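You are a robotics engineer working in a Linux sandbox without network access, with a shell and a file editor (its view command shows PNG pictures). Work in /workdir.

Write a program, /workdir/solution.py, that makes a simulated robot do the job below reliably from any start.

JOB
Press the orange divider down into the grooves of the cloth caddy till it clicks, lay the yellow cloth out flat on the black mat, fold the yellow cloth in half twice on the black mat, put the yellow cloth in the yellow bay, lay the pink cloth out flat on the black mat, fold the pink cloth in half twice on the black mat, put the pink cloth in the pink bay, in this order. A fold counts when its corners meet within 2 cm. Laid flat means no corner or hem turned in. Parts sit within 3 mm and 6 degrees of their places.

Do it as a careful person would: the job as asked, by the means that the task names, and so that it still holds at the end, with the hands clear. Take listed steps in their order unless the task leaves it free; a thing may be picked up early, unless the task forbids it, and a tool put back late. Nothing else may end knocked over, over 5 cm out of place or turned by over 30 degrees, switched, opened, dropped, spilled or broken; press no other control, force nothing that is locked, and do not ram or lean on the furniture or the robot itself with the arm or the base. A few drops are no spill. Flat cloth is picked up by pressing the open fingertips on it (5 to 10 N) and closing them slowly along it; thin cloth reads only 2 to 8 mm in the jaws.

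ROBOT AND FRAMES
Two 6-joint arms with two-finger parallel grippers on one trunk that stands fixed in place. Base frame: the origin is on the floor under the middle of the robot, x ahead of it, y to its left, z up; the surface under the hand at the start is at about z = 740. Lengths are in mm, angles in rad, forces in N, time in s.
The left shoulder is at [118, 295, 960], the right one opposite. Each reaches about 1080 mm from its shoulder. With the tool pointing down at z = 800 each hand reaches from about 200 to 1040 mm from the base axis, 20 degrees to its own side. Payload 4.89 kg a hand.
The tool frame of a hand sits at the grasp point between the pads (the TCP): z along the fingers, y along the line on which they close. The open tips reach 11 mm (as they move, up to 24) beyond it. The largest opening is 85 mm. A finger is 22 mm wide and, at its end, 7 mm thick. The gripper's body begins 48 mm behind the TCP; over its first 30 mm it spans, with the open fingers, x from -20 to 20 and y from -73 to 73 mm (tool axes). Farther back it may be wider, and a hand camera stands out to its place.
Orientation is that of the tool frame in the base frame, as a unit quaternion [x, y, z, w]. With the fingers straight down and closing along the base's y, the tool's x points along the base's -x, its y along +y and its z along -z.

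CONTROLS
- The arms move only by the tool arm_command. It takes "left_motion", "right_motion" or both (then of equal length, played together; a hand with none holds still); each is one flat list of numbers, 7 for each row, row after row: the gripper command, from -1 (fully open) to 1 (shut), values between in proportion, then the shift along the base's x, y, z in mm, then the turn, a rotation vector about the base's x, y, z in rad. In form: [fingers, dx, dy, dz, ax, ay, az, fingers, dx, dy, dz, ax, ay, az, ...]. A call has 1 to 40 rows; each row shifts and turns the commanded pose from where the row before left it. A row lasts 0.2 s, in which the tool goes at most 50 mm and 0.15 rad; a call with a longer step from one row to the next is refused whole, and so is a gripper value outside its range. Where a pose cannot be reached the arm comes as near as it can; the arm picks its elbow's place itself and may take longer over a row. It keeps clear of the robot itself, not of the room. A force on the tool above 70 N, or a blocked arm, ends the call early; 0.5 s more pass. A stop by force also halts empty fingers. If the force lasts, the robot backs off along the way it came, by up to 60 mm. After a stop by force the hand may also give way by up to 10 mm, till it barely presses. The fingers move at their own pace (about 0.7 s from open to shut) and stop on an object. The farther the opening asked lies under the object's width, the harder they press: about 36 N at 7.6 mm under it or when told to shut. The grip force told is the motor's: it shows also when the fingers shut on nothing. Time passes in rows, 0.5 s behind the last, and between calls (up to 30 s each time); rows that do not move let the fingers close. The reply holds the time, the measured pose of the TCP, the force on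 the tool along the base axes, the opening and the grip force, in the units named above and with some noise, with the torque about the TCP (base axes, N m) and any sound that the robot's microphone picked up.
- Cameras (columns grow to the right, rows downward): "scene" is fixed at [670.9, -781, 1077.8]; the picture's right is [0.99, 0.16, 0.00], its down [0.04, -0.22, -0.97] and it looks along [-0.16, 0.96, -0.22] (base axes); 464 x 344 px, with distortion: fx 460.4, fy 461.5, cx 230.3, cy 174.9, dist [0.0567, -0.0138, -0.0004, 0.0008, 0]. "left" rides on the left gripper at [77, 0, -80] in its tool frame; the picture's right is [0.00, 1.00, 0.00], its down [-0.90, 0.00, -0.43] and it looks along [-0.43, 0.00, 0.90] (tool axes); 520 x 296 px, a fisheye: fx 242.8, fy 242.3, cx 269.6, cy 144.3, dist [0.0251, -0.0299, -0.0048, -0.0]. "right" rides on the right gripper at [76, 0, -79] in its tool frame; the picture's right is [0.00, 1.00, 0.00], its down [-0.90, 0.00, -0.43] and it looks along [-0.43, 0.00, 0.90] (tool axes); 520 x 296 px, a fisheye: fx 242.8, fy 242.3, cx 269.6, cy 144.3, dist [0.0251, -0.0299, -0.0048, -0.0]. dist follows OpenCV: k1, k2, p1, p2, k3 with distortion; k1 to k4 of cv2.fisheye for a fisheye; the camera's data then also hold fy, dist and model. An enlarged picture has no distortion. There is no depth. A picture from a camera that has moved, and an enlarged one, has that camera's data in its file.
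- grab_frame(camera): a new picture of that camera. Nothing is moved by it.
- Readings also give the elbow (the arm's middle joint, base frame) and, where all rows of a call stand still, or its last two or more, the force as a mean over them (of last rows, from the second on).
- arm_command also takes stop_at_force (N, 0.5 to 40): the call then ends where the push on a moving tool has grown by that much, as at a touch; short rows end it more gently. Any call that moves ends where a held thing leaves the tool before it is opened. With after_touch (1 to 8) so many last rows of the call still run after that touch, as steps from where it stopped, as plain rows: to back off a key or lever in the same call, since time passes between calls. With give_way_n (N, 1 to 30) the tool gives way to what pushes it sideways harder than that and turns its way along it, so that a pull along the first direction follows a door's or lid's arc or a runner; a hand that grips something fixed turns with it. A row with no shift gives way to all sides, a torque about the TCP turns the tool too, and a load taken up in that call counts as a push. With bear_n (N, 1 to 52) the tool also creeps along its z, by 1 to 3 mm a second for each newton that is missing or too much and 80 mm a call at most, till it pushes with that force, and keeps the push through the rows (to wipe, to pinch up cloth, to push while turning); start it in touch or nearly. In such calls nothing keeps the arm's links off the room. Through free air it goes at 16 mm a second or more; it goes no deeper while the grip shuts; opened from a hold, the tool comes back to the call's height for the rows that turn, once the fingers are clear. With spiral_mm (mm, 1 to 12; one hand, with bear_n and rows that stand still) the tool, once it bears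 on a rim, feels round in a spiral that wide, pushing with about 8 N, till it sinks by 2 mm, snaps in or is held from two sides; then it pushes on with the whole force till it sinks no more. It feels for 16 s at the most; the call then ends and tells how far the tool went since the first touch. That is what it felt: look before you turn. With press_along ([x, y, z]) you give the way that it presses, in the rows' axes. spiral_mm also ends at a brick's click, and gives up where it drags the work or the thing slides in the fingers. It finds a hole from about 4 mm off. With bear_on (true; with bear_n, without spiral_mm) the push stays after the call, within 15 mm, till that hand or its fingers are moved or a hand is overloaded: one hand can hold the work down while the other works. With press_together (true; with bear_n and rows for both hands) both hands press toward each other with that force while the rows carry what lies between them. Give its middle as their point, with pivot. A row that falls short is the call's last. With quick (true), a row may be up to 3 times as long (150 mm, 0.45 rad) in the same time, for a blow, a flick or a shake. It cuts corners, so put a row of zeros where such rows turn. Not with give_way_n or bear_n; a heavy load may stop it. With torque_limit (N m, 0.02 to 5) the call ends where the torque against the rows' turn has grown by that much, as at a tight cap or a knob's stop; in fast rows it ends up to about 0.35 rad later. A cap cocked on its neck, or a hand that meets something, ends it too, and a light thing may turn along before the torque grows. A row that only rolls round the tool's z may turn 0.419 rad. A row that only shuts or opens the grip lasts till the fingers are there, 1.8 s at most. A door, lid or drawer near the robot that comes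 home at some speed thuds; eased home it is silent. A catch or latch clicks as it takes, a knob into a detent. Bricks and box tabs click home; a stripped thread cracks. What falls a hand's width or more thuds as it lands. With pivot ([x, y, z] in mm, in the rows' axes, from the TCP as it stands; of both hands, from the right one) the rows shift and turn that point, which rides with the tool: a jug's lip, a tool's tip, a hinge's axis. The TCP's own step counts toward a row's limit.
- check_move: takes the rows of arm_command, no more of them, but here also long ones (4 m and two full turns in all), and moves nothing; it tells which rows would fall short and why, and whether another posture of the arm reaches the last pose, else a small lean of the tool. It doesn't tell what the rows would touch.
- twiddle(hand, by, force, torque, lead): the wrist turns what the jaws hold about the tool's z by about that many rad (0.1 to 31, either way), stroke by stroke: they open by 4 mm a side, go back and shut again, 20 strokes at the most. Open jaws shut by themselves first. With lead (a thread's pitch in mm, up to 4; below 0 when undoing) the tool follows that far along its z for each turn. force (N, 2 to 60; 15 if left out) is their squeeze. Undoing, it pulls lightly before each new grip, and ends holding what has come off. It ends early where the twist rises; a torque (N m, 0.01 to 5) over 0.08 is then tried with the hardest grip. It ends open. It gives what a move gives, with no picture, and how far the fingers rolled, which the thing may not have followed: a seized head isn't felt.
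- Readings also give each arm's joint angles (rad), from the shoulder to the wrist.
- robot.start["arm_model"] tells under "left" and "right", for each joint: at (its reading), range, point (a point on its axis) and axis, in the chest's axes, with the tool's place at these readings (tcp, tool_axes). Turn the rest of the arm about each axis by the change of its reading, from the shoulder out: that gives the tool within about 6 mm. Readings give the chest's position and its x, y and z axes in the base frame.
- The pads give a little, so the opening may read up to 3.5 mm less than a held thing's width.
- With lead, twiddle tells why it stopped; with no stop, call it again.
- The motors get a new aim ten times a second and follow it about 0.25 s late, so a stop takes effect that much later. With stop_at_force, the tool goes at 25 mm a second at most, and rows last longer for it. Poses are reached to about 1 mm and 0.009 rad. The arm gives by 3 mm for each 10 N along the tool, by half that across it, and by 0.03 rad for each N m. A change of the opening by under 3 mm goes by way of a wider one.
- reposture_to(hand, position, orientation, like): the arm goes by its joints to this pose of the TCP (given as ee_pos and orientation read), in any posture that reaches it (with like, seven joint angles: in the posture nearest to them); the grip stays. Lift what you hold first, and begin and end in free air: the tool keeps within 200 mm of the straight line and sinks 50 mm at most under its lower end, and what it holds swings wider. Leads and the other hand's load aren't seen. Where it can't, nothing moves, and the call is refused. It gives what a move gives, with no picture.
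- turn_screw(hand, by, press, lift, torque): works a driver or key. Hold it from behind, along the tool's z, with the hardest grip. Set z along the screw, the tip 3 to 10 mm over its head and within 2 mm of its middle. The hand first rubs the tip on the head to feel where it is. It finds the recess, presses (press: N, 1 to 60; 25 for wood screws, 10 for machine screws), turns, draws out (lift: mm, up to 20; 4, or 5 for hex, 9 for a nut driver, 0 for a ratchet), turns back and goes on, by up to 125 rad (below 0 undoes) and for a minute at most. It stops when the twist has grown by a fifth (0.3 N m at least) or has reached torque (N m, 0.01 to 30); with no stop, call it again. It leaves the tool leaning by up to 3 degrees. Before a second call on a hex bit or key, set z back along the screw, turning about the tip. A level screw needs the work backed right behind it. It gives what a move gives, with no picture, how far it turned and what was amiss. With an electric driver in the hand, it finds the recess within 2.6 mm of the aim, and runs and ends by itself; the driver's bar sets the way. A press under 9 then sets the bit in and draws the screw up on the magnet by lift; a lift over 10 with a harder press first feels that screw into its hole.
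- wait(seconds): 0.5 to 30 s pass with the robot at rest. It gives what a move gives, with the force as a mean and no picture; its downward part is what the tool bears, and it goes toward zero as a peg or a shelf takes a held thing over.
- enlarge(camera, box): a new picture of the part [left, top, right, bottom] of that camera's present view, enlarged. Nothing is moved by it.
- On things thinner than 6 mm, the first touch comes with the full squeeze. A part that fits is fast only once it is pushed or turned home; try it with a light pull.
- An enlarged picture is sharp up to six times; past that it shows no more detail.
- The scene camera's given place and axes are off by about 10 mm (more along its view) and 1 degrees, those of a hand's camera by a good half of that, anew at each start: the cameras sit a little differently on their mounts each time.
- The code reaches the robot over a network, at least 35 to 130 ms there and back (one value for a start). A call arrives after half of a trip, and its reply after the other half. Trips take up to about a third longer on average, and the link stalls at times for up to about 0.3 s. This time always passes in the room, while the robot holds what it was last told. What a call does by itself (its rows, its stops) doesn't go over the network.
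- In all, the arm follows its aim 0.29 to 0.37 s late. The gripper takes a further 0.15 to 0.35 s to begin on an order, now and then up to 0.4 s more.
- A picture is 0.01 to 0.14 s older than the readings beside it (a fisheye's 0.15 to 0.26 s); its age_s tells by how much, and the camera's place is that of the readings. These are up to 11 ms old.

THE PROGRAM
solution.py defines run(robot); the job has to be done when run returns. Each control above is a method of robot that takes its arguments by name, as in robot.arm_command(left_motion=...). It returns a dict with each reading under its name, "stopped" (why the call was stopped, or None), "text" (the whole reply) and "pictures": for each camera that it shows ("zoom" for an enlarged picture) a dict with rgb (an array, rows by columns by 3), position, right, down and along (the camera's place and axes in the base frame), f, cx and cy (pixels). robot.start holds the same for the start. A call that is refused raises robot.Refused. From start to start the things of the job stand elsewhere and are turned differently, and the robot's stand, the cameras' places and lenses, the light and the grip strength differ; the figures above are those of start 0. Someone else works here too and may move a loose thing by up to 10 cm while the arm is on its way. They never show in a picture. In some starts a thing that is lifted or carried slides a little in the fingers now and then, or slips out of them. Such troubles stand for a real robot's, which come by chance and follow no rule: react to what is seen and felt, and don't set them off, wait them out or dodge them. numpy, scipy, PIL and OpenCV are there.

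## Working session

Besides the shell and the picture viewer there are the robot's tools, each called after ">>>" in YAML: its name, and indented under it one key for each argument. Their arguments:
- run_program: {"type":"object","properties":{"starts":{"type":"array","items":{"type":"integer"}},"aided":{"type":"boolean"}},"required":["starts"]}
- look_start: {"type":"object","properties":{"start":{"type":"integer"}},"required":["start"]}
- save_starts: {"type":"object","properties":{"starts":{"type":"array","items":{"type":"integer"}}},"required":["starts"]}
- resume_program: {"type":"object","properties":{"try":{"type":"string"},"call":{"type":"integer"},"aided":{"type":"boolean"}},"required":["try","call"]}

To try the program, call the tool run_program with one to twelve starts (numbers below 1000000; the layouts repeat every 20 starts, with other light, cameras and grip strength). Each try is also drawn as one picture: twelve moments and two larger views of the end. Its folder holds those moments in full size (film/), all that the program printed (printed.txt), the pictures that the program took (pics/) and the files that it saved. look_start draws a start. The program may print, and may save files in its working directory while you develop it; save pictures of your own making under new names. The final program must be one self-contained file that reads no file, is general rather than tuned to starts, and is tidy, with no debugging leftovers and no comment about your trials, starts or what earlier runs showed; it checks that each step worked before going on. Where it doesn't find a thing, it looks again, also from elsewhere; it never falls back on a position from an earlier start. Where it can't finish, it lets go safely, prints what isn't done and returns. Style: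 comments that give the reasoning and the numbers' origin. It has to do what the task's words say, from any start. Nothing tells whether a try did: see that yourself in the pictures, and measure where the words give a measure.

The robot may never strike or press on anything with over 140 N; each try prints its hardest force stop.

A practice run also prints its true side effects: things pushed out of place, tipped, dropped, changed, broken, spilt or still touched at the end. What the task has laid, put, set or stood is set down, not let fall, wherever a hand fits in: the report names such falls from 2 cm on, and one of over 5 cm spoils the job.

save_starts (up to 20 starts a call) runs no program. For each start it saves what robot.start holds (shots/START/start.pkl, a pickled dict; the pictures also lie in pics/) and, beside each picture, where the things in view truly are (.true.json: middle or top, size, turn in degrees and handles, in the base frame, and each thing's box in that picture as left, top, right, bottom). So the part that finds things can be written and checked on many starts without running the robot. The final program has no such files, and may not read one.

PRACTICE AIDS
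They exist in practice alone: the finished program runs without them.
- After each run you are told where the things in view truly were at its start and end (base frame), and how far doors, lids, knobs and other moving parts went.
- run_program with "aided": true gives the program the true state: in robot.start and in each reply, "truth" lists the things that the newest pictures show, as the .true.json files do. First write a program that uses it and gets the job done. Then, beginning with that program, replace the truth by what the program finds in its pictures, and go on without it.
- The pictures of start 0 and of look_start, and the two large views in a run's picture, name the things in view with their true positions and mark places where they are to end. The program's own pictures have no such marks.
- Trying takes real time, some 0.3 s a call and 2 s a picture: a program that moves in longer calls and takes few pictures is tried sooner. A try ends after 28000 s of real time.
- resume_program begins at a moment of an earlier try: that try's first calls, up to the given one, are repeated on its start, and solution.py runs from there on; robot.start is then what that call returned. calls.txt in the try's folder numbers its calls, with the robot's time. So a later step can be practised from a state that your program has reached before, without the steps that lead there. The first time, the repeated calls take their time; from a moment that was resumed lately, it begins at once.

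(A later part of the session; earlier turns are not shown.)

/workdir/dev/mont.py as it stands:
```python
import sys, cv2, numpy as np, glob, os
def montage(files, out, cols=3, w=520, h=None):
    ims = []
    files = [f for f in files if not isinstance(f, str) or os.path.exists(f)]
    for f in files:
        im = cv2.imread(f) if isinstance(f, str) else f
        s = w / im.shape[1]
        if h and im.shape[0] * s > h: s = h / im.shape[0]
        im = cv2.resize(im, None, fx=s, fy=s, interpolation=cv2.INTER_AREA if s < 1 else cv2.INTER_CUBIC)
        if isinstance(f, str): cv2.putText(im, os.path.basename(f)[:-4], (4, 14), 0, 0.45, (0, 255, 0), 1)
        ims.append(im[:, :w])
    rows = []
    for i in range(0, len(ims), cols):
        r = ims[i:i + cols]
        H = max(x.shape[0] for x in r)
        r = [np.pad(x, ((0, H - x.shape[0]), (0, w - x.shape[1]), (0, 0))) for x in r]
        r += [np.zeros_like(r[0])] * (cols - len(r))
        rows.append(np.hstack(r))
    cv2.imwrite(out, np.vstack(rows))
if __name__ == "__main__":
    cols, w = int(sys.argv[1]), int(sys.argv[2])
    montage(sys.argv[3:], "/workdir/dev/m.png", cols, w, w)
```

```bash
cd /workdir/dev; cat src/f_outline.py src/g_spread.py src/h_pinch.py
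```

```text
# ----------------------------------------------------------------------------------------------
# Seeing a cloth
# ----------------------------------------------------------------------------------------------

CLOTH_SIDE = 300.0


def polygon_area(points):
    return abs(cv2.contourArea(np.asarray(points, np.float32)))


class Outline:
    """The outline of a cloth on the table, anticlockwise."""

    def __init__(self, plan, blob):
        contour = max(cv2.findContours(blob.astype(np.uint8), cv2.RETR_EXTERNAL, cv2.CHAIN_APPROX_NONE)[0], key=len)
        self.plan = plan
        self.mask = cv2.drawContours(np.zeros(blob.shape, np.uint8), [contour], 0, 1, -1) > 0
        self.points = plan.points(contour[::-1, 0])
        self.inside = plan.points(np.argwhere(self.mask)[:, ::-1])
        self.area = len(self.inside) * plan.cell ** 2
        self.middle = self.inside.mean(axis=0)
        self.whole = not (self.mask & ~ndimage.binary_erosion(plan.seen, iterations=2)).any()

    def corners(self):
        """The cloth's four corners, anticlockwise: the points that span the most area, right angles preferred."""
        vertices = cv2.approxPolyDP(self.points.astype(np.float32), 2.0, True)[:, 0].astype(float)
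        if len(vertices) < 4:
            raise Trouble("the cloth shows no four corners")
        likeness = np.array([self.squareness(vertex) for vertex in vertices])
        choices = np.array(list(itertools.combinations(np.sort(np.argsort(-likeness)[:24]), 4)))
        first, second = (vertices[choices[:, n + 2]] - vertices[choices[:, n]] for n in (0, 1))
        areas = first[:, 0] * second[:, 1] - first[:, 1] * second[:, 0]
        apart = np.linalg.norm(vertices[choices] - vertices[np.roll(choices, 1, axis=1)], axis=2).min(axis=1) > 50
        return vertices[choices[np.argmax(apart * areas * np.prod(0.7 + 0.3 * likeness[choices], axis=1))]]

    def squareness(self, point):
        """1 where the outline makes a clean right angle, falling toward 0 for blunt or pointed pleats."""
        misses = [(self.wedge(point, radius)[1] - math.pi / 2) / 0.5 for radius in (12.0, 26.0)]
        return math.exp(-np.sum(np.square(misses)))

    def wedge(self, corner, radius=30.0):
        """The direction in which the cloth lies from a corner, and the angle that it fills there."""
        near = self.inside[np.linalg.norm(self.inside - corner, axis=1) < radius]
        cells = radius / self.plan.cell      # the cells along the wedge's two sides count half
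        return unit(near.mean(axis=0) - corner), 2 * (len(near) - cells) / cells ** 2

    def farthest(self, point, way, band):
        """From a point, straight along a way to as far as the cloth reaches within band mm to either side."""
        offsets = self.points - point
        within = np.abs(offsets @ across(way)) < band
        if not within.any():
            raise Trouble("the cloth is not where it was expected")
        return point + way * (offsets[within] @ way).max()

    def covers(self, points):
        return self.plan.sample(self.mask, points) > 0.5


def cloth_outline(plan, neutral, colour, caddy=None, least=3000.0):
    """The largest patch of a colour, of at least so many mm2; the caddy with its coloured floors is left out."""
    mask = colour_mask(plan.rgb, neutral, colour) & plan.seen
    if caddy is not None:
        footprint = plan.cells(square(caddy.middle, Caddy.HALF + 5, caddy.yaw))
        mask = cv2.fillConvexPoly(mask.astype(np.uint8), footprint.round().astype(np.int32), 0) > 0
    if not mask.any():
        return None
    # Against the black mat a blurred edge keeps its hue far out; its colourfulness fades at the true edge.
    strength = colourfulness(plan.rgb, neutral)
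    mask &= strength > 0.4 * np.median(strength[mask])
    # Closing bridges the dark lines between plies and in creases.
    bridge = cv2.getStructuringElement(cv2.MORPH_ELLIPSE, (2 * int(2.5 / plan.cell) + 1,) * 2)
    found = blobs(cv2.morphologyEx(mask.astype(np.uint8), cv2.MORPH_CLOSE, bridge), least / plan.cell ** 2)
    return Outline(plan, found[0]) if found else None


class Cloth:
    """One cloth: finds it with the left camera, and spreads it by sliding its corners apart."""

    INSET = 16.0        # the shut fingertips, 22 by 14 mm, then lie wholly on the corner

    def __init__(self, bench, colour):
        self.bench, self.arms, self.colour = bench, bench.arms, colour
        self.last_seen = None
        yaw = wrap(bench.mat.yaw, math.pi / 2)
        self.ahead, self.aside = toward(yaw), across(toward(yaw))
        # As near the right arm as the mat allows, less a margin, or that arm could not reach the hems.
        self.place = bench.mat.middle - (bench.mat.half.min() - CLOTH_SIDE / 2 - 18.0) * (self.ahead + self.aside)

    def outline(self, view, middle, half, height=2.0, cell=1.0, hand="left"):
        plan = Plan(view, self.bench.table + height, middle, half, cell)
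        return cloth_outline(plan, self.bench.neutral[hand], self.colour, self.bench.caddy, 0.05 * half ** 2)

    def spot(self, view, neutral):
        # Even folded twice it covers 150 mm square; smaller things of its colour are something else.
        return cloth_outline(whole_table(view, self.bench.table + 10), neutral, self.colour, self.bench.caddy, 12000)

    def see(self, near=None, half=240.0, height=2.0):
        """The whole outline, from above. Where the cloth is not, or only in part, it looks again."""
        self.bench.park("right")
        near = self.last_seen if near is None else near
        for _ in range(4):
            if near is None:
                near = self.bench.search("left", self.spot, f"{self.colour} cloth", 520).middle
            found = self.outline(self.bench.look("left", near, half, 0.0, 160 + 1.4 * half, 0.15), near, half + 30, height)
            near = self.last_seen = None if found is None else found.middle
            if found is not None and found.whole:
                return found
            half = min(half + 40.0, 280.0)
        raise Trouble(f"the {self.colour} cloth cannot be seen whole")

    def still_there(self, hand, on, off):
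        """Whether, seen from just above, the cloth covers the points on and leaves the points off bare."""
        view = self.bench.eyes.wide(hand)
        mask = colour_mask(view.rgb, self.bench.neutral[hand], self.colour)
        covered = sample(mask, view.pixels(self.bench.over([*on, *off], 2))) > 0.5
        return covered[:len(on)].all() and not covered[len(on):].any()

    def slide(self, corner, inward, goal, goal_inward):
        """Presses the shut fingertips on a corner and slides it to a goal, turning it on the way."""
        arms, reach = self.arms, self.bench.reach
        start, end = corner + self.INSET * inward, goal + self.INSET * goal_inward
        twist = wrap(heading(goal_inward) - heading(inward))
        bearing = arms.bearing("left", start)
        yaw = bearing + wrap(heading(inward) + twist / 2 - math.pi / 2 - bearing, math.pi) - twist / 2
        arms.go({"left": reach("left", start, 80, yaw)}, opening=0.0)           # over the highest heap
        if not self.still_there("left", [start], [corner - 14 * inward]):
            log("TROUBLE not there")
            return
        arms.go({"left": reach("left", start, 4, yaw)}, speed=150)
        arms.stand(["left"], [0.0] * 4, bear_n=6)
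        there = reach("left", end, 0, yaw + twist)
        there = raised(there, arms.aim["left"].p[2] - reach("left", start, 0, yaw).p[2])
        arms.play(arms.rows_through({"left": [there]}, 110), bear_n=6)
        arms.go({"left": raised(arms.aim["left"], 90)})

    @staticmethod
    def matched(corners, goals):
        """The corners in the order that turns the cloth least; one that lies on a goal already keeps it."""
        def cost(order):
            ways = np.linalg.norm(order - goals, axis=1)
            return np.sum(ways ** 2) - 200.0 ** 2 * np.sum(ways < 12)

        return min((np.roll(corners, n, axis=0) for n in range(4)), key=cost)

    @staticmethod
    def lies_flat(outline, corners):
        """A turned corner shortens two sides, and a turned hem or a pleat takes away from the area."""
        sides = np.linalg.norm(corners - np.roll(corners, 1, axis=0), axis=1)
        return (sides.min() > CLOTH_SIDE - 11 and outline.area > 0.955 * CLOTH_SIDE ** 2
                and min(outline.squareness(corner) for corner in corners) > 0.4)

    def spread(self):
        """Slides corner after corner to a square on the mat until the cloth lies flat there; returns its corners."""
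        goals = square(self.place, CLOTH_SIDE / 2 - 1, heading(self.ahead))
        outline = self.see(half=190.0)
        # Cloth can be pulled but not pushed, so the two corners that lead the way go first, the nearer one before.
        turns = list(np.argsort(goals @ (outline.middle - self.place)))
        turns[:2] = sorted(turns[:2], key=lambda n: goals[n] @ self.ahead)
        for count in range(30):
            corners = self.matched(outline.corners(), goals)
            log("corners", corners, outline.area)
            misses = np.linalg.norm(corners - goals, axis=1)
            if misses.max() < 12 and self.lies_flat(outline, corners):
                log("RESULT flat", count)
                return corners
            astray = [n for n in turns if misses[n] > 6] or turns
            # A corner that does not show clearly waits out the first round: the others may draw it out.
            clear = [n for n in astray if outline.squareness(corners[n]) > 0.25]
            n = clear[0] if clear and count in (1, 2) else astray[0]
            inward = unit(outline.wedge(corners[n])[0] + unit(outline.middle - corners[n]))
            self.slide(corners[n], inward, goals[n], unit(self.place - goals[n]))
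            turns.append(turns.pop(turns.index(n)))
            # Dragged by a corner, the cloth trails half its diagonal behind it.
            trailing = goals[n] + 0.7 * CLOTH_SIDE * unit(outline.middle - goals[n])
            outline = self.see(trailing, 240.0 if np.linalg.norm(trailing - self.place) > 15 else 200.0)
        raise Trouble(f"the {self.colour} cloth will not lie flat")


# ----------------------------------------------------------------------------------------------
# Holding a cloth
# ----------------------------------------------------------------------------------------------

Grip = namedtuple("Grip", "xy yaw lean")
UPRIGHT = np.zeros(2)
DOWN = [0, 0, -1]


class Pinch:
    """Hands that hold a cloth together. Their moves are given for the point midway between them."""

    def __init__(self, bench, grips):
        self.bench, self.arms, self.grips = bench, bench.arms, grips
        self.hands = list(grips)
        self.middle = np.mean([grip.xy for grip in grips.values()], axis=0)

    def poses(self, middle, height, leans=None, opening=0.0):
        leans = leans or {}
        return {hand: self.bench.reach(hand, grip.xy - self.middle + middle, height, grip.yaw,
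                                       grip.lean + leans.get(hand, UPRIGHT), opening)
                for hand, grip in self.grips.items()}

    def hover(self, opening, height=45.0):
        """The left hand goes first: it comes from looking at the cloth, across the right one's way."""
        high = self.poses(self.middle, 115, opening=opening)
        for hand in sorted(self.hands):
            self.arms.go({hand: high[hand]}, opening=opening)
        self.arms.go_exactly(self.poses(self.middle, height, opening=opening))

    def press(self, opening, force, height=4.0):
        self.arms.go(self.poses(self.middle, height, opening=opening), speed=100)
        self.arms.stand(self.hands, [opening] * 7, bear_n=force, press_along=DOWN)

    def shut(self, force):
        self.arms.stand(self.hands, [0.0], bear_n=force, press_along=DOWN)
        self.arms.stand(self.hands, [0.0])
        log("PINCH", *[f"{self.arms.width(hand):.1f}" for hand in sorted(self.hands)])

    def holds(self):
        return all(self.arms.width(hand) > 1.0 for hand in self.hands)

    def carry(self, stations, speed=130.0, opening=0.0):
        """Moves through stations given as (middle, height) or (middle, height, {hand: more lean})."""
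        poses = [self.poses(*station, opening=opening) for station in stations]
        self.arms.follow({hand: [pose[hand] for pose in poses] for hand in self.hands}, speed)

    def withdraw(self, opening, back=30.0, up=70.0):
        """Opens, and draws the fingers out along their own direction so that they do not hook the cloth."""
        self.arms.stand(self.hands, [opening])
        out = {hand: Pose(self.arms.aim[hand].p - back * self.arms.aim[hand].R[:, 2], self.arms.aim[hand].R)
               for hand in self.hands}
        self.arms.go(out, 60)
        self.arms.go({hand: raised(pose, up) for hand, pose in out.items()}, 120)
```

```bash
cd /workdir/dev; cat j.py k.py e21.py dbg.py tail.py
```

```text
Q = math.pi / 2
Z3 = np.zeros(3)
def I(v): return np.round(v).astype(int).tolist()
def spread_of(C): return int(max(np.linalg.norm(a - b) for a in C for b in C))
def truth(): return np.array(TRUTH[NAMES[0]]["own_corners"], float) - [0, 0, 740]
class K(Cloth):
    def note(self, tag, two=False):
        self.bench.eyes.robot.grab_frame(camera="left"); T = truth()
        if two: log("RESULT", tag, I((T[0] - T[1])[:2]), I((T[3] - T[2])[:2]))
        else: log("RESULT", tag, I((T - T[2])[[0, 1, 3], :3 if tag[0] == "z" else 2]), *([] if tag[0] == "z" else [f"S{spread_of(T)}", int(TRUTH[NAMES[0]]["top_z"] - 740)]))
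    def loose(self, p, st, speed=130):
        try: p.carry(st, speed)
        except Trouble as e: log("TROUBLE", e); p.carry(st[-1:], speed)
    def fold1(self, C, dr=0, dl=0):
        near, far = (C[0] + C[3]) / 2, (C[1] + C[2]) / 2; ex = unit(far - near); ey = across(ex)
        p = Pinch(self.bench, {"right": Grip(near + 13 * ex + dr * ey, heading(ex), UPRIGHT), "left": Grip(far - 12 * ex + dl * ey, heading(ex), UPRIGHT)})
        p.hover(40); p.press(40, 7, 3); p.shut(7)
        m = p.middle
        p.carry([(m, 60)])
        p.grips["right"] = Grip(near + 10 * ex + dr * ey, heading(ex), -.15 * ex)
        end = m + ((self.place - m) @ ey - 113) * ey
        p.carry([(m + 32 * ey, 160), (end + 220 * ey, 160)])
        p.carry([(end + 148 * ey, 110), (end + 48 * ey, 26), (end, 9)], 100)
        self.arms.stand(HANDS, [30])
        p.carry([(end, 5), (end - 40 * ey, 5)], 40, 30); p.withdraw(30)
        o = self.see(end + 62 * ey, 180); self.note("f1", 1)
        return o
    def strip(self, o):
        C = self.matched(o.corners(), square(o.middle, np.array([150, 75]), heading(self.ahead)))
        ex = unit(C[1] + C[2] - C[0] - C[3])
        return C, ex, across(ex)
    def hem(self, o, ex, ey):
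        near = self.outline(self.bench.look("left", o, 50, heading(-ey), 190), o, 45, 1, .25)
        p = [near.farthest(o + s * 23 * ex, ey, 4) for s in (-1, 1)]
        return (p[0] + p[1]) / 2, unit(p[1] - p[0])
    def ridge2(self, ol, inset, lean, inside, lead, backs=(.7, -.1)):
        a = self.arms
        C, ex, ey = self.strip(ol)
        c, o = ol.farthest((C[0] + C[1]) / 2, -ey, 25), ol.farthest((C[2] + C[3]) / 2, ey, 25)
        o, hx = self.hem(o, ex, ey); hy = across(hx)
        p = Pinch(self.bench, {"left": Grip(o + (.5 - inside - 11 * math.cos(lean)) * hy, heading(-hy), -lean * hy), "right": Grip(c + inset * ey, heading(ey), UPRIGHT)})
        p.hover(40, 30); p.press(40, 7)
        if lead: a.play({"left": [(40, Z3, Z3)], "right": [(40 - lead, Z3, Z3)]}, bear_n=7, press_along=DOWN)
        p.shut(7); m = p.middle
        self.loose(p, [(m, 55)])
        if not (p.holds() and self.still_there("left", [], [o - d * ey for d in (15, 30, 45)])):
            log("RESULT MISS")
            p.carry([(m, 8)]); p.withdraw(50)
            for n in (2, 3):
                ol = self.see(m, 180); D = self.strip(ol)[0]; u = unit(ex * (1 if n == 3 else -1) - ey)
                self.slide(D[n], u, C[n], u)
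            ol = self.see(m, 180); self.note("f1", 1)
            return False, ol
        P = lambda d, h, k=0: (m + d * ex, h, {hh: k * bk * ex for hh, bk in zip(HANDS, backs)})
        self.loose(p, [P(0, 80), P(32, 165), P(97, 165)]); self.note("z")
        self.loose(p, [P(42, 125, .6), P(-70, 26, 1), P(-118, 10, 1)], 100)
        p.withdraw(26)
        ol = self.see(m - 60 * ex, 130, 4); self.note("f2")
        return True, ol
    def stack(self, xy, yaw=0.0):
        self.bench.look("left", xy, 55, yaw, 200, .15)
    def tip(self, ol, d):
        v = ol.points @ d
        q = ol.points[v > v.max() - 5].mean(0)
        return q + (v.max() - q @ d) * d
def begin(robot, divider=True):
    robot = Spy(robot); NAMES[:] = ["handled divider"]
    b = Bench(robot)
    b.survey_mat(); b.survey_caddy()
    if divider: DividerJob(b).run()
    return b, layout_index()
class G(K):
    def corner(self, ol):
        d = unit(self.ahead + self.aside); t = self.tip(ol, d)
        near = self.outline(self.bench.look("left", t - 15 * d, 55, -1.0, 200, .15), t - 15 * d, 45, 1, .25)
        m = near.inside[(near.inside @ d > (near.points @ d).max() - 25)].mean(0)
        return m + ((near.points @ d).max() - m @ d) * d, d
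    def peek(self, xy):
        self.bench.eyes.close_up("right", at_height(square(xy, 38), 752))
    def cycle(self, ol, s, w, lean, force, watch=False):
        b, a = self.bench, self.arms
        t, d = self.corner(ol)
        p = Pinch(b, {"left": Grip(t - s * d, heading(-d), -lean * d)}); m = p.middle
        p.hover(w)
        if watch: b.face("right", b.over(m, 10), 1.9, 260, 1.0)
        p.press(w, force, 4); p.shut(force); self.note("z")
        if watch: self.peek(m)
        self.loose(p, [(m - 8 * d, 35)]); self.note("z")
        if watch: self.peek(m)
        self.loose(p, [(m - 3 * d, 3)]); p.withdraw(40)
        if watch: self.peek(m)
        self.note("op")
        a.go({"left": b.reach("left", t - 16 * d, 45, heading(-d))}, opening=0.0)
        a.go({"left": b.reach("left", t - 16 * d, 5, heading(-d))}, 40)
        a.go({"left": b.reach("left", t - 16 * d, 100, heading(-d))}, 100)
        if watch: self.peek(m)
        ol = self.see(ol.middle, 130, 4); self.note("pr")
        return ol
    def pat(self, xy, yaw, h=5):
        b, a = self.bench, self.arms
        a.go({"left": b.reach("left", xy, h + 50, yaw)}, opening=0.0); a.stand(["left"], [0.0])
        a.go({"left": b.reach("left", xy, h, yaw)}, 40)
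        a.go({"left": b.reach("left", xy, 120, yaw)}, 100)
    def wide2(self, ol, w, two):
        a = self.arms
        C, ex, ey = self.strip(ol)
        c, o = ol.farthest((C[0] + C[1]) / 2, -ey, 25), ol.farthest((C[2] + C[3]) / 2, ey, 25)
        if two: g = {"left": Grip(o - 22 * ey, heading(-ey), -.4 * ey), "right": Grip(c + 38 * ey, heading(ey), .25 * ey)}
        else: g = {"left": Grip((c + o) / 2, heading(-ey), UPRIGHT)}
        p = Pinch(self.bench, g)
        p.hover(w, 30); p.press(w, 7); p.shut(7); m = p.middle; k = (w - 40) / 2
        P = lambda d, h: (m + d * ex, h)
        self.loose(p, [P(0, 80 - k), P(32, 165 - k), P(97 - k, 165 - k)]); self.note("z")
        self.loose(p, [P(42 - k, 125 - k), P(-70, 26), P(-110, 10)], 100)
        a.stand(p.hands, [30]); p.carry([P(-110, 8), P(-150 - k, 8)], 40, 30); p.withdraw(30)
        ol = self.see(m - 60 * ex, 130, 4); self.note("f2")
        return ol
    def iron(self, xy, d, floor, pitch, w):
        b, a = self.bench, self.arms
        P = lambda h, w=0: b.reach("left", xy, floor + h, heading(-d), pitch * d, w)
        a.go({"left": P(55)}, opening=0.0); a.stand(["left"], [0.0]); a.go({"left": P(4)}, 40)
        if w:
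            a.stand(["left"], [0.0] * 4, bear_n=2, press_along=DOWN)
            a.stand(["left"], list(np.linspace(10, w, 5)), bear_n=2, press_along=DOWN)
        a.go({"left": P(125, w)}, 100)
    def grab(self, ol, s, pitch):
        b = self.bench
        for k in range(3):
            t, d = self.corner(ol)
            p = Pinch(b, {"left": Grip(t - s * d, heading(-d), pitch * d)}); m = p.middle
            p.hover(85); p.press(85, 10, 3); p.shut(10)
            self.loose(p, [(m - 10 * d, 45)]); self.note("z"); b.eyes.wide("left"); log("TIP", t)
            if truth()[:, 2].min() > 41: return p, d, s
            self.loose(p, [(m - 2 * d, 4)]); p.withdraw(40, 30, 30); self.iron(t - 24 * d, d, 0, pitch, 50)
            ol = self.see(ol.middle, 130, 4); self.note("MISS"); s = min(s + 5, 30)
        raise Trouble("no grab")
    def bay1(self, ol, s, w, pitch=.35):
        b, a, cad = self.bench, self.arms, self.bench.caddy
        p, d, s = self.grab(ol, s, pitch); m = p.middle
        self.loose(p, [(m - 45 * d, 120), (m - 110 * d, 205), (m - 130 * d, 260)])
        c = cad.bay(self.colour); e = unit(self.aside - cad.outward(self.colour))
        q = Pinch(b, {"left": Grip(c, heading(-e), pitch * e)}); a1 = 72
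        self.loose(q, [(c - 60 * e + 250 * self.aside, 260), (c - 60 * e, 260), (c - 60 * e, 180)])
        self.loose(q, [(c - 45 * e, 140), (c - 5 * e, 90), (c + 35 * e, 45), (c + a1 * e, 8)], 80)
        q.withdraw(36, 35, 30); self.note("op")
        self.iron(c + (a1 + s - 26) * e, e, 4, pitch, w)
        b.look("left", c, 110, -.5, 300, .05); self.note("bay"); log("RESULT", I(np.array(TRUTH["cloth caddy"]["centre"][:2]) - [730, 0]))
        b.look("left", c + 85 * e, 55, -.5, 200, .05)
def run(robot):
    b, k = begin(robot)
    for n, colour in enumerate(("yellow", "pink")):
        NAMES[:] = [colour + " cloth"]
        w = (60, 85)[k % 2]; two = k // 2 % 2; s = (15, 22, 22)[k // 4]; iw = (50, 50, 0)[k // 4]
        log("VARIANT |", f"h{two + 1} w{w} s{s} i{iw}", colour[0])
        f = G(b, colour)
        ol = f.wide2(f.fold1(f.spread()), w, two)
        f.bay1(ol, s, iw)


# ---- development only ----
import time, pickle, os
_L = [[436.7, 448.2, 1047.8], [493.1, 585.8, 988.6], [411.3, 499.3, 1044.5], [466.9, 559.4, 1011.8], [433.0, 485.6, 1080.8], [392.5, 511.4, 1013.6], [436.9, 638.6, 1019.3], [499.0, 604.6, 983.6], [450.2, 514.6, 1058.0], [343.8, 497.7, 1066.5], [420.5, 447.7, 1072.9], [453.5, 604.3, 989.5], [425.9, 505.8, 1071.2], [348.3, 521.9, 1087.3], [412.4, 475.4, 1016.3], [476.6, 524.7, 1040.1], [416.8, 522.2, 1000.6], [454.1, 486.3, 1071.6], [391.8, 445.6, 1076.5], [451.8, 513.0, 1087.0]]
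_AM = {'left': {'point': [[60.0, 420.0, 0.0]]}, 'right': {'point': [[60.0, -420.0, 0.0]]}}

_D = [(620,-181),(673,-190),(620,-191),(780,-194),(726,-195),(632,-184),(607,-171),(612,-170),(648,-204),(644,-168),(707,-206),(750,-177)]
def layout_index():
    return int(np.argmin(np.linalg.norm(np.array(_D) - FIRST["divider stand"]["centre"][:2], axis=1)))
FIRST = {}
def start_index(robot):
    return int(np.argmin(np.linalg.norm(np.array(_L) - robot.start["left_ee_pos"], axis=1)))
_T0 = time.time()
TRUTH = {}
NAMES = ["yellow cloth"]
_N = [0]
_NOW = [0.0]
def fmt(v):
    if isinstance(v, (float, np.floating)): return f"{v:.2f}"
    if isinstance(v, np.ndarray): return str(np.round(v, 2 if np.abs(v).max(initial=0) < 10 else 1).tolist())
    return str(v)
def log(*a):
    with open("log.txt", "a") as f: f.write(" ".join(fmt(v) for v in a) + "\n")
def _note(r):
    for t in r.get("truth", []) or []:
        TRUTH[t["name"]] = t; FIRST.setdefault(t["name"], t)
        if t["name"] in NAMES:
            if "own_corners" in t: log("      TRUE", t["name"], np.array(t["own_corners"]).astype(int).tolist(), "top", int(t["top_z"]), "open", t["lies_open"], {k: v for k, v in t.items() if k not in ("name", "own_corners", "top_z", "lies_open", "corners")})
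            else: log("      TRUE", t["name"], t.get("centre"), t.get("yaw"), t.get("tilt"), t.get("foot_top_z"))
class Spy:
    def __init__(self, robot):
        self._r = robot; self.start = dict(robot.start); self.Refused = robot.Refused; self.n = 0
        if "left_ee_pos" not in self.start: self.start = dict(robot.wait(seconds=0.5)); self.n = 1
        self.start.setdefault("arm_model", _AM)
        _note(self.start)
    def __getattr__(self, name):
        fn = getattr(self._r, name)
        def call(**kw):
            self.n += 1
            try: r = fn(**kw)
            except self.Refused as e:
                log("    REFUSED", name, e); raise
            if "time_s" in r:
                _NOW[0] = r["time_s"]
                s = f"    #{self.n} [{r['time_s']:.0f}s real {time.time()-_T0:.0f}]"
                for h in HANDS:
                    if h + "_motion" in kw or kw.get("hand") == h:
                        s += f" {h[0].upper()} n={len(kw.get(h+'_motion',[]))//7} p={r[h+'_ee_pos']} F={r.get(h+'_mean force', r[h+'_ft_force'])} w={r[h+'_width']} g={r[h+'_gripper_force']}"
                ex = {k: v for k, v in r.items() if not (k.startswith(("left_", "right_", "left j", "right j", "chest", "stopped")) or k in ("text", "time_s", "truth", "pictures"))}
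                log(s, ("STOP " + r["stopped"][:130]) if r["stopped"] else "", ex or "")
            elif name == "check_move":
                if "every row" not in r["text"]: log("    check", r["text"][:200])
            else: _note(r)
            return r
        return call
_view0 = Eyes._view
def _view(self, hand, picture):
    v = _view0(self, hand, picture)
    os.makedirs("v", exist_ok=True)
    _N[0] += 1
    name = f"v/{_N[0]:03d}_{hand[0]}"
    cv2.imwrite(name + ".png", picture["rgb"][:, :, ::-1])
    pickle.dump(({k: x for k, x in picture.items() if k != "rgb"}, self.mount[hand].copy(), tuple(v.tool), v.opening, dict(TRUTH)), open(name + ".pkl", "wb"))
    log("    view", name)
    v.name = name
    return v
Eyes._view = _view
_SC = {}
def side(robot, P, half=200):
    if "p" not in _SC: _SC["p"] = robot.grab_frame(camera="scene")["pictures"]["scene"]
    pic = _SC["p"]
    d = np.array(P, float) - pic["position"]; z = d @ pic["along"]
    u, v = pic["cx"] + pic["f"] * (d @ pic["right"]) / z, pic["cy"] + pic["f"] * (d @ pic["down"]) / z
    r = half * pic["f"] / z
    try: rr = robot.enlarge(camera="scene", box=[int(max(0, u - r)), int(max(0, v - .74 * r)), int(min(464, u + r)), int(min(344, v + .74 * r))])
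    except robot.Refused: return
    _N[0] += 1
    os.makedirs("v", exist_ok=True)
    cv2.imwrite(f"v/{_N[0]:03d}_s.png", rr["pictures"]["zoom"]["rgb"][:, :, ::-1])
    log("    view", f"v/{_N[0]:03d}_s")
def load_view(path):
    path = path[:-4] if path.endswith((".png", ".pkl")) else path
    pic, mount, tool, opening, truth = pickle.load(open(path + ".pkl", "rb"))
    pic["rgb"] = cv2.imread(path + ".png")[:, :, ::-1].copy()
    if not mount.any(): mount = np.concatenate([told_axes(pic).T @ (pic["position"] - tool[0]), np.zeros(3)])
    v = View(pic, mount, Pose(*tool), opening); v.truth = truth; v.name = path; v.mount0 = mount
    return v

_run = run
def run(robot):
    try: _run(robot)
    except Exception as e:
        import traceback
        log("CRASH", repr(e)[:200]); log(traceback.format_exc())
```

```bash
cd /workdir/dev; cat res.sh res2.sh pick.py; ls ../runs | tail -30 | tr '\n' ' '; ./res2.sh 028 | cut -c1-420
```

```text
#!/bin/bash
# res.sh run  -> short results
for d in $(ls -d /workdir/runs/$1_* | sort -V); do echo "= ${d##*start}" $(grep -E "^(VARIANT|DIVIDER|RESULT|TROUBLE|PINCH|CRASH)" $d/log.txt | sed 's/\.0\b//g; s/RESULT//; s/; the commanded.*//; s/stopped in row//; s/: the held thing left the tool/ lost/; s/, /,/g' | cut -c1-${2:-100}); done
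#!/bin/bash
/workdir/dev/res.sh $1 200 | awk -F'VARIANT \\|' '{split($1,a," "); if(NF==1) print $0; for(i=2;i<=NF;i++) print $i, "=" a[2]}' | sed 's/PINCH/P/g; s/  */ /g; s/\[\[/[/g; s/\]\]/]/g; s/\],\[/][/g; s/\] \[/][/g' | sort
import sys, glob, re
from mont import montage
# pick.py run cols width starts pattern:offset:occurrence ...
run, cols, w = sys.argv[1], int(sys.argv[2]), int(sys.argv[3])
files = []
for s in sys.argv[4].split(','):
    d = f'/workdir/runs/{run}_start{s}'
    L = open(d + '/log.txt').read().split('\n')
    for spec in sys.argv[5:]:
        pat, off, occ = spec.split(':')
        hits = [i for i, l in enumerate(L) if re.match(pat, l)]
        if int(occ) >= len(hits): continue
        n = sum('view v/' in l for l in L[:hits[int(occ)]]) + int(off)
        files += glob.glob(f'{d}/v/{n:03d}_*.png')
montage(files, '/workdir/dev/m.png', cols, w, w)
025_start150 025_start151 026_start144 027_start144 028_start147 028_start148 028_start160 028_start161 028_start162 028_start163 028_start164 028_start165 028_start166 028_start169 028_start170 028_start171 029_start144 030_start144 031_start180 031_start181 031_start182 031_start183 031_start184 031_start185 031_start186 031_start187 031_start188 031_start189 031_start190 031_start191  s18 d3 V0 y CRASH Trouble('the yellow cloth will not lie flat') =160
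 s18 d3 V1 y CRASH Trouble('the yellow cloth will not lie flat') =166
 s18 d5 V0 p flat 4 P 4.5 6.6 f1 [-2,7][-1,2] P 4.6 3.9 z [-27,23,3][-17,10,2][4,8,9] f2 [-11,10][-5,-5][-9,10] S16 29 P 7.9 z [-7,-1,-2][-10,-6,-9][-13,-7,20] op [-8,2][-8,-7][-7,6] S22 48 bay [-12,5][-10,-4][-6,7] S13 45 [1,-1] =163
 s18 d5 V0 y flat 4 P 4.6 4.6 f1 [-3,5][-3,2] P 3.2 5.8 z [-38,19,6][-20,18,0][3,-9,7] f2 [-10,25][-3,15][-5,-3] S28 19 P 5.4 z [8,10,-12][8,7,-4][-5,-3,18] MISS [-5,20][0,16][-5,3] S21 18 P 6.7 z [8,11,-16][6,6,-9][-1,-1,14] MISS [-3,18][1,14][-5,2] S18 18 P 8.6 z [9,8,-16][8,6,-6][1,0,6] op [-19,-3][-10,3][-1,0] S23 47 bay [-23,-9][-14,0][0,1] S25 46 [1,-1] =163
 s18 d5 V1 p flat 4 P 2.6 3.9 f1 [-2,8][-1,0] P 5.8 6.2 z [-17,19,3][-7,10,-2][7,2,8] f2 [-8,16][0,5][-3,2] S18 16 P 3.7 z [5,7,-4][2,3,-2][1,0,6] op [1,9][-1,5][4,-1] S13 37 bay [0,9][0,4][6,-1] S12 34 [1,1] =169
 s18 d5 V1 y flat 3 P 3.3 2.1 f1 [-2,7][0,1] P 4.4 3.3 z [-34,8,1][-11,4,-3][2,-3,6] f2 [-19,7][-11,-3][-2,5] S20 29 P 3.6 z [-7,-6,-5][-6,-7,-7][1,1,3] op [7,-14][11,-11][-11,-8] S33 44 bay [10,-13][10,-13][-16,-12] S26 39 [1,1] =169
 s22 d3 V0 p flat 4 P 4.5 4.1 f1 [-2,8][-3,2] P 3.3 3.2 z [-20,5,5][-15,4,1][0,-14,8] f2 [-11,9][-3,0][-8,-1] S14 25 P 9.6 z [-3,1,0][-1,0,-5][-5,-1,11] op [-12,3][-4,1][-7,6] S13 47 bay [-17,0][-6,1][-11,6] S17 44 [1,0] =161
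 s22 d3 V0 y flat 5 P 3.1 3.8 f1 [-3,7][-2,1] P 5.2 2.2 z [-40,-2,5][-25,8,0][0,-5,13] f2 [-11,14][-1,2][-9,-1] S17 21 P 4.5 z [-2,-2,-19][-2,-2,-14][-8,-3,7] op [-14,-13][-2,-3][1,-4] S21 40 bay [-17,-15][-6,-3][0,-5] S22 34 [1,0] =161
 s22 d5 V0 p flat 4 P 2.5 2.1 f1 [-2,5][0,1] P 3.2 2.5 z [-32,10,2][-20,3,-3][2,-6,9] f2 [-10,-2][0,-13][-7,-3] S14 25 P 6.8 z [-3,-6,-2][-2,-8,-4][-6,-5,12] op [-1,-13][0,-16][-9,0] S23 47 bay [0,-17][2,-20][-13,-2] S23 45 [3,0] =164
 s22 d5 V0 y flat 5 P 2.8 2.6 f1 [-3,4][-1,2] P 4.4 1.9 z [-37,0,9][-16,2,-2][-2,-9,16] f2 [-12,2][-2,-3][-10,-7] S12 19 P 4.8 z [-7,-4,-10][-7,-7,-17][-8,-4,0] op [9,-5][11,-5][1,-7] S15 39 bay [5,-9][9,-2][-3,-9] S14 35 [3,0] =164
 s22 d5 V1 p flat 4 P 2.7 2.7 f1 [-2,6][0,0] P 3.9 3.6 z [-43,12,-5][-19,10,-3][3,6,11] f2 [-14,20][-3,6][-5,4] S24 18 P 6 z [-2,2,-19][-3,3,-13][-3,2,0] op [-2,4][-5,4][-4,4] S10 42 bay [-2,6][-4,5][-5,8] S9 39 [1,0] =170
 s22 d5 V1 y flat 3 P 2.6 2.5 f1 [-2,5][-1,1] P 2.1 7.2 z [-33,-5,2][-13,-7,-2][1,-20,8] f2 [-14,-16][-4,-32][-2,-8] S32 27 P 3 z [-12,-13,-11][-19,-23,-11][-4,-5,1] op [14,-25][83,-35][-6,-3] S94 41 bay [10,-28][78,-36][-13,3] S99 37 [1,0] =170
 s27 d3 V0 p flat 4 P 2.4 2.9 f1 [-2,8][-2,2] P 3.9 3.6 z [-17,5,2][-14,9,2][1,-10,9] f2 [-10,10][-5,-3][-8,0] S14 22 P 6.5 z [-6,6,-18][-9,-4,-14][-9,1,4] op [-7,1][-6,-7][-1,-6] S17 46 bay [-1,-2][-5,-6][2,-5] S7 44 [1,0] =162
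 s27 d3 V0 y flat 6 P 2.4 2.5 f1 [-4,6][-4,2] P 4.2 2.7 z [-33,16,2][-11,17,-3][3,-1,9] f2 [-10,15][-3,5][-7,-2] S18 30 P 5.1 z [4,4,-10][0,1,-3][-2,-2,5] op [-8,-2][3,2][15,-25] S84 83 bay [-14,-10][-2,1][-5,-18] S23 29 [1,0] =162
 s27 d3 V1 p flat 4 P 2.9 3.3 f1 [-4,5][-4,3] P 3.5 4.1 z [-17,20,3][-8,10,0][5,-1,8] f2 [-9,15][-3,6][-2,2] S17 16 P 6.8 z [-2,7,-15][-8,7,-7][-3,1,3] op [-6,5][-4,2][2,-1] S18 40 bay [-11,9][-3,2][2,2] S15 35 [0,1] =148
 s27 d3 V1 y flat 6 P 3.1 2.9 f1 [-2,8][-2,1] P 3.1 2.5 z [-29,12,1][-9,9,-1][1,2,8] f2 [-4,4][1,-6][-3,2] S11 24 P 6 z [-3,7,-22][-4,-1,-17][-4,3,3] op [-8,-11][2,-8][13,-28] S98 100 bay [2,-2][11,-1][2,0] S11 41 [0,1] =148
 s27 d5 V0 p flat 4 P 2.1 2.1 f1 [-3,6][-3,3] P 5 3.3 z [-20,22,2][-13,18,-1][10,-8,6] f2 [-2,6][1,-8][-3,-3] S14 31 P 6.3 z [-1,3,-13][-6,-4,-10][-3,-4,7] op [0,0][-4,-10][-2,-5] S26 46 bay [-1,-2][3,-21][-9,1] S25 36 [1,0] =165
 s27 d5 V0 y flat 3 P 3.2 6.8 f1 [-12,-4][-10,0] P 2.3 2.7 z [-28,-10,4][-1,1,11][9,4,29] f2 [-1,-13][-12,-9][-22,-3] S23 27 P 6.2 z [0,-10,-6][-8,-16,-12][-10,-16,-6] op [19,9][18,-9][8,-7] S22 50 bay [23,8][14,-13][9,-11] S24 47 [1,0] =165
 s27 d5 V1 y flat 5 P 2.8 2.1 f1 [-22,-28][-18,4] P 2.3 1.4 z [-65,31,33][-52,38,2][-24,-85,-21] f2 [-52,38][-5,20][16,-94] S148 31 P 3.7 z [-3,34,-54][4,4,-14][29,-68,-29] MISS [-32,37][-1,17][18,-88] S134 28 P 5.1 z [-2,2,3][6,7,3][31,-63,-33] MISS [-34,23][-9,19][16,-82] S116 29 P 5 z [-2,4,-16][4,15,-18][25,-50,-45] MISS [-26,12][-3,11][24,-81] S105 38 P 5.2 z [-4,-10,-19][1,3,-16][30,-55,-41] MISS [-20,1][-1,3][
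= 147 TROUBLE the divider does not stand upright TROUBLE the divider does not stand upright TROUBLE the divider does not stand upright CRASH Trouble('the divider does not stand upright')
```

```bash
cd /workdir/dev; python3 pick.py 028 4 330 161,163,164,169 "RESULT f2:0:0" "RESULT f2:1:0" "RESULT bay:0:0" "RESULT bay:1:0"; grep -m2 "TRUE yellow" ../runs/028_start161/log.txt | cut -c1-600
```

```text
      TRUE yellow cloth [[554, 775, 747], [554, 568, 744], [705, 582, 741], [712, 776, 741]] top 796 open 0.36 {'centre': [630.0, 671.0, 755.0]}
      TRUE yellow cloth [[554, 775, 747], [554, 568, 744], [705, 582, 741], [712, 776, 741]] top 796 open 0.36 {'centre': [630.0, 671.0, 755.0]}
```

View /workdir/dev/m.png

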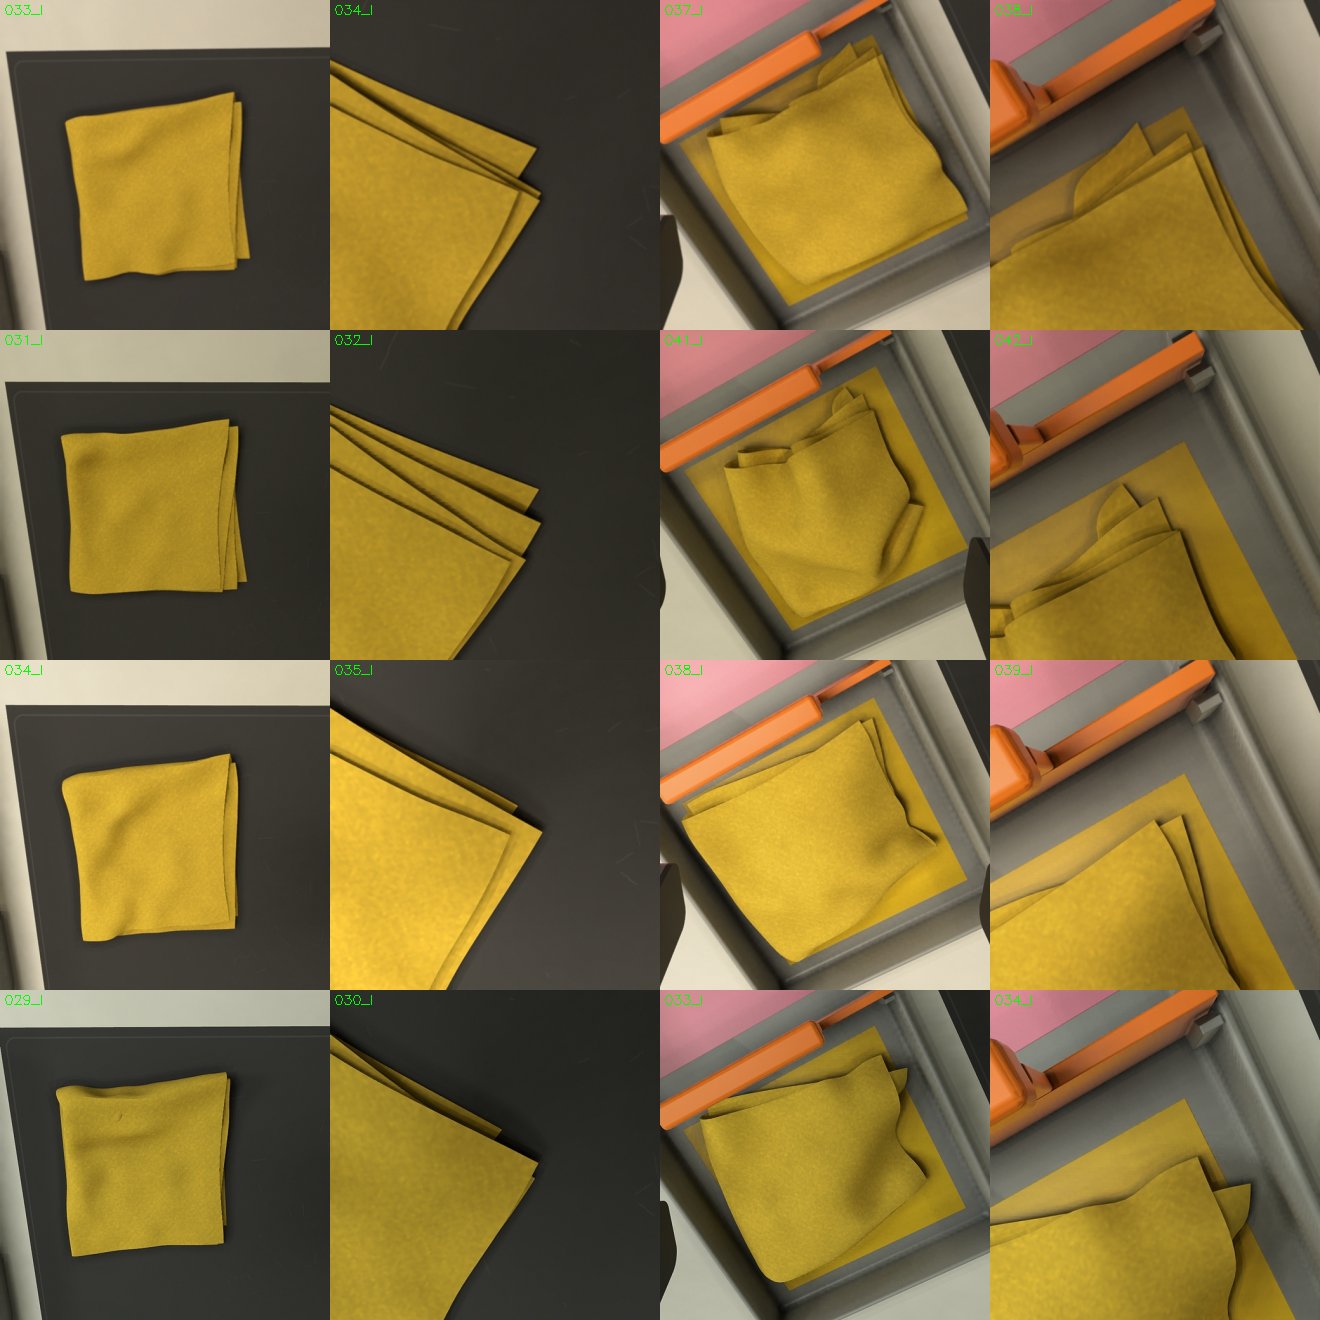

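```bash
cd /workdir/dev; ls -t *.py | head -70 | tr '\n' ' '; echo; grep -h "def " e[0-9]*.py f.py g.py h.py i.py 2>/dev/null | sed 's/^ *//' | sort | uniq | tr '\n' ' '
```

```text
t10.py lib.py e21.py k.py e22.py hdr.py j.py rs.py t13.py t12.py t11.py e20.py e19.py i.py t9.py e18.py h.py t8.py e17.py e16.py dbg.py t7.py hang.py e15.py g.py pick.py e14.py f.py t6.py e13.py e12.py z.py e11.py e10.py y.py e9.py x.py e8.py tail.py e7.py e6.py e5.py t5.py t4.py t2.py t3.py t1.py mont.py e4.py e3.py base.py e2.py e1.py 
def __init__(self, b, colour): def arc(ts): def begin(robot): def begin(robot, divider=True): def can(tag, L, R): def carry(self, grips, pts, speed=130): def come(self, grips, w, h): def edge_pinch(self, h, e, u, yaw, t0, t1, depth, w, steps, fixed, force=7): def edge_pinch(x, e, u, yaw, t0, t1, depth, w, force, steps): def end(p, s): def finish(self, grips, way, end, mode, val, w, h=9): def fold1(self, back=0.0): def fold1(self, lean, wipe, end=180): def fold1(self, mode, val, w): def hem(self, o, ex, ey): def note(self, tag, two=False): def note(tag, two=False): def over2(self, pts, t0, t1, depth, w, steps, fixed): def path(pts): return {h: [tip_pose(at_height(np.array(p[:2]) + off[h], p[2]), tool_axes(G[h][2])) for p in pts] for h in G} def peek(): b.eyes.close_up("right", b.over(square(ol.middle, 90), 50)) def points(self, xy, half, distance, yaw=0.0, height=2): def pose(h, t): def poses(self, grips, h, w=0.0, shift=(0, 0), lean=(0, 0)): def press(self, hands, w, force=7): def quad(self, pts): def release(self, hands, w, up=70): def retreat(self, w, d=30): def ridge2(self, pts, backs): def ridge2(self, pts, inset, pull, nudge, backs): def run(robot): def run(ts): def shut(self, hands, force=7): def stack(self, xy, yaw=0.0): def sweep(self, edges, u, depth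, w, tilt, force, steps, side=.0): def tobay(self, pts, X, depth, w, tilt, force, steps, yl): def tobay(self, pts, depth, w, force, side=.2): def top(self): return int(TRUTH[NAMES[0]]["top_z"] - 740) def truth(self): def vary(g, h, d=(0, 0), lean=(0, 0), yaw=0): return dict(g, **{h: Grip(g[h].xy + d, g[h].yaw + yaw, g[h].lean + lean)}) 
```

```bash
cd /workdir/dev; cat i.py | head -80; echo ------; grep -n "def tobay" -A28 g.py h.py | cut -c1-220 | head -70
```

```text
class J(H):
    def __init__(self, b, colour):
        H.__init__(self, b, colour); self.c = Cloth(b, colour); NAMES[:] = [colour + " cloth"]
    def hem(self, o, ex, ey):
        view = self.b.look("left", o, 50, -Q, 190, .6)
        pts = self.c.outline(view, o, 45, 1, .25).points
        u, v = (pts - o) @ ex, (pts - o) @ ey
        p = [o + s * 23 * ex + v[np.abs(u - s * 23) < 4].max() * ey for s in (-1, 1)]
        return (p[0] + p[1]) / 2, unit(p[1] - p[0])
    def stack(self, xy, yaw=0.0):
        self.b.look("left", xy, 55, yaw, 200, .15)
    def ridge2(self, pts, inset, pull, nudge, backs):
        f = self; a = self.arms; L, R = ["left"], ["right"]
        C = f.quad(pts); ex = unit(C[2] + C[3] - C[0] - C[1]); ey = across(ex)
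        o, c = (C[0] + C[3]) / 2, (C[1] + C[2]) / 2
        c = c + ((pts - c) @ ey)[np.abs((pts - c) @ ex) < 25].min() * ey
        o = o + ((pts - o) @ ey)[np.abs((pts - o) @ ex) < 25].max() * ey
        if nudge:
            f.come({"left": Grip(c + 50 * ey, heading(ex), 0 * ex)}, 40, 5); f.press(L, 40)
            a.stand(L, [40 - 2 * nudge], bear_n=7); a.go({"left": raised(a.aim["left"], 60)})
        lean = .5
        gr = {"right": Grip(c + inset * ey, heading(ex) + Q, 0 * ey)}
        f.b.face("left", f.b.over(o + 15 * ey, 0), -Q, 190, .6)
        a.go(f.poses(gr, 110, 40), opening=40)
        f.come(gr, 40, 4); f.press(R, 40); f.shut(R)
        gr["right"] = gr["right"]._replace(xy=gr["right"].xy - pull * ey)
        if pull: a.follow({"right": [f.poses(gr, 8, 0, pull * ey)["right"], f.poses(gr, 8)["right"]]}, 40)
        o1, hx = f.hem(o, ex, ey); hy = across(hx)
        log("RESULT hem", int((o1 - o) @ ey))
        gl = {"left": Grip(o1 + (.5 - 11 * math.cos(lean)) * hy, heading(hx) - Q, -lean * hy)}
        f.come(gl, 40, 4); f.press(L, 40); f.shut(L)
        g = {**gl, **gr}
        m = (g["left"].xy + g["right"].xy) / 2
        f.carry(g, [(*m, 60)]); f.b.eyes.wide("left")
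        f.carry(g, [(*m, 80), (730, m[1], 165), (795, m[1], 165)]); f.note("z")
        gk = lambda k: {h: g[h]._replace(lean=g[h].lean + k * bk * ex) for h, bk in zip(HANDS, backs)}
        f.carry(gk(.6), [(740, m[1], 125)], 100)
        f.carry(gk(1), [(628, m[1], 26), (580, m[1], 10)], 100)
        f.retreat(26)
    def tobay(self, pts, depth, w, force, side=.2):
        f = self; cad = f.b.caddy
        x0 = pts[:, 0].min(); band = pts[pts[:, 0] < x0 + 40]
        ys = {"left": band[:, 1].max() - 15, "right": band[:, 1].min() + 15}
        gap = max(0, 121 - ys["left"] + ys["right"]); ys["left"] += gap / 2; ys["right"] -= gap / 2
        E = {h: np.array([pts[np.abs(pts[:, 1] - y) < 8, 0].min(), y]) for h, y in ys.items()}
        g = f.sweep(E, np.array([1., 0]), depth, w, 0, force, 1, side=side)
        m = (g["left"].xy + g["right"].xy) / 2
        xh = min(m[0] + 100, 740)
        f.carry(g, [(m[0] + 30, m[1], 80), (xh, m[1], 180), (xh, m[1] - 10, 215)]); f.note("z")
        g = {h: v._replace(xy=np.array([m[0], v.xy[1]])) for h, v in g.items()}
        out = cad.outward(self.colour); P = lambda d, h: (*(cad.middle + [0, -3] + d * out), h)
        f.carry(g, [(730 + 170 * out[0], 170, 215), P(220, 215), P(220, 160)])
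        f.carry(g, [P(195 - 112 * math.sin(t), 40 + 112 * math.cos(t)) for t in np.linspace(0, 1.4, 7)], 80)
        f.b.eyes.wide("left")
        f.carry(g, [P(48, 45), P(40, 24)], 60)
        f.release(HANDS, 24, 110)
        f.b.park("right"); f.b.look("left", cad.bay(self.colour), 110, -.5, 300, .05); f.note("bay")
def begin(robot, divider=True):
    robot = Spy(robot); NAMES[:] = ["handled divider"]
    b = Bench(robot)
    b.survey_mat(); b.survey_caddy()
    if divider: DividerJob(b).run()
    return b, layout_index()
------
h.py:86:    def tobay(self, pts, X, depth, w, tilt, force, steps, yl):
h.py-87-        f = self
h.py-88-        x0 = pts[:, 0].min(); band = pts[pts[:, 0] < x0 + 40]
h.py-89-        ys = {"left": band[:, 1].max() - 15, "right": band[:, 1].min() + 15}
h.py-90-        gap = max(0, 121 - ys["left"] + ys["right"]); ys["left"] += gap / 2; ys["right"] -= gap / 2
h.py-91-        E = {h: np.array([pts[np.abs(pts[:, 1] - y) < 8, 0].min(), y]) for h, y in ys.items()}
h.py-92-        g = f.sweep(E, np.array([1., 0]), depth, w, tilt, force, steps, side=.1)
h.py-93-        f.b.eyes.close_up("left", at_height(square(g["left"].xy, 40), 745))
h.py-94-        m = (g["left"].xy + g["right"].xy) / 2
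h.py-95-        y = yl - (g["left"].xy[1] - m[1])
h.py-96-        xh = min(m[0] + 100, 740)
h.py-97-        f.carry(g, [(m[0] + 30, m[1], 80), (xh, m[1], 180), (xh, m[1] - 30, 250)]); f.note("z")
h.py-98-        g = {h: v._replace(xy=np.array([m[0], v.xy[1]])) for h, v in g.items()}
h.py-99-        f.carry(g, [(X + 60, 190, 250), (X + 80, -8, 235), (X + 110, -8, 205), (X + 130, -8, 160), (X + 130, y, 155)])
h.py-100-        f.carry(g, [(X + 103, y, 110), (X + 35, y, 44), (X, y, 20)], 70)
h.py-101-        f.release(HANDS, 24, 110)
h.py-102-        f.b.park("right"); f.b.look("left", (X + 60, 0), 120, -.5, 330); f.note("bay")
h.py-103-def begin(robot):
h.py-104-    robot = Spy(robot); NAMES[:] = ["handled divider"]
h.py-105-    b = Bench(robot)
h.py-106-    b.survey_mat(); b.survey_caddy()
h.py-107-    DividerJob(b).run()
h.py-108-    b.park("right")
h.py-109-    x = Y.__new__(Y); x.arms, x.eyes, x.table, x.robot, x.park = b.arms, b.eyes, 740.0, robot, b.arms.aim["right"]
h.py-110-    return b, x, layout_index()
```

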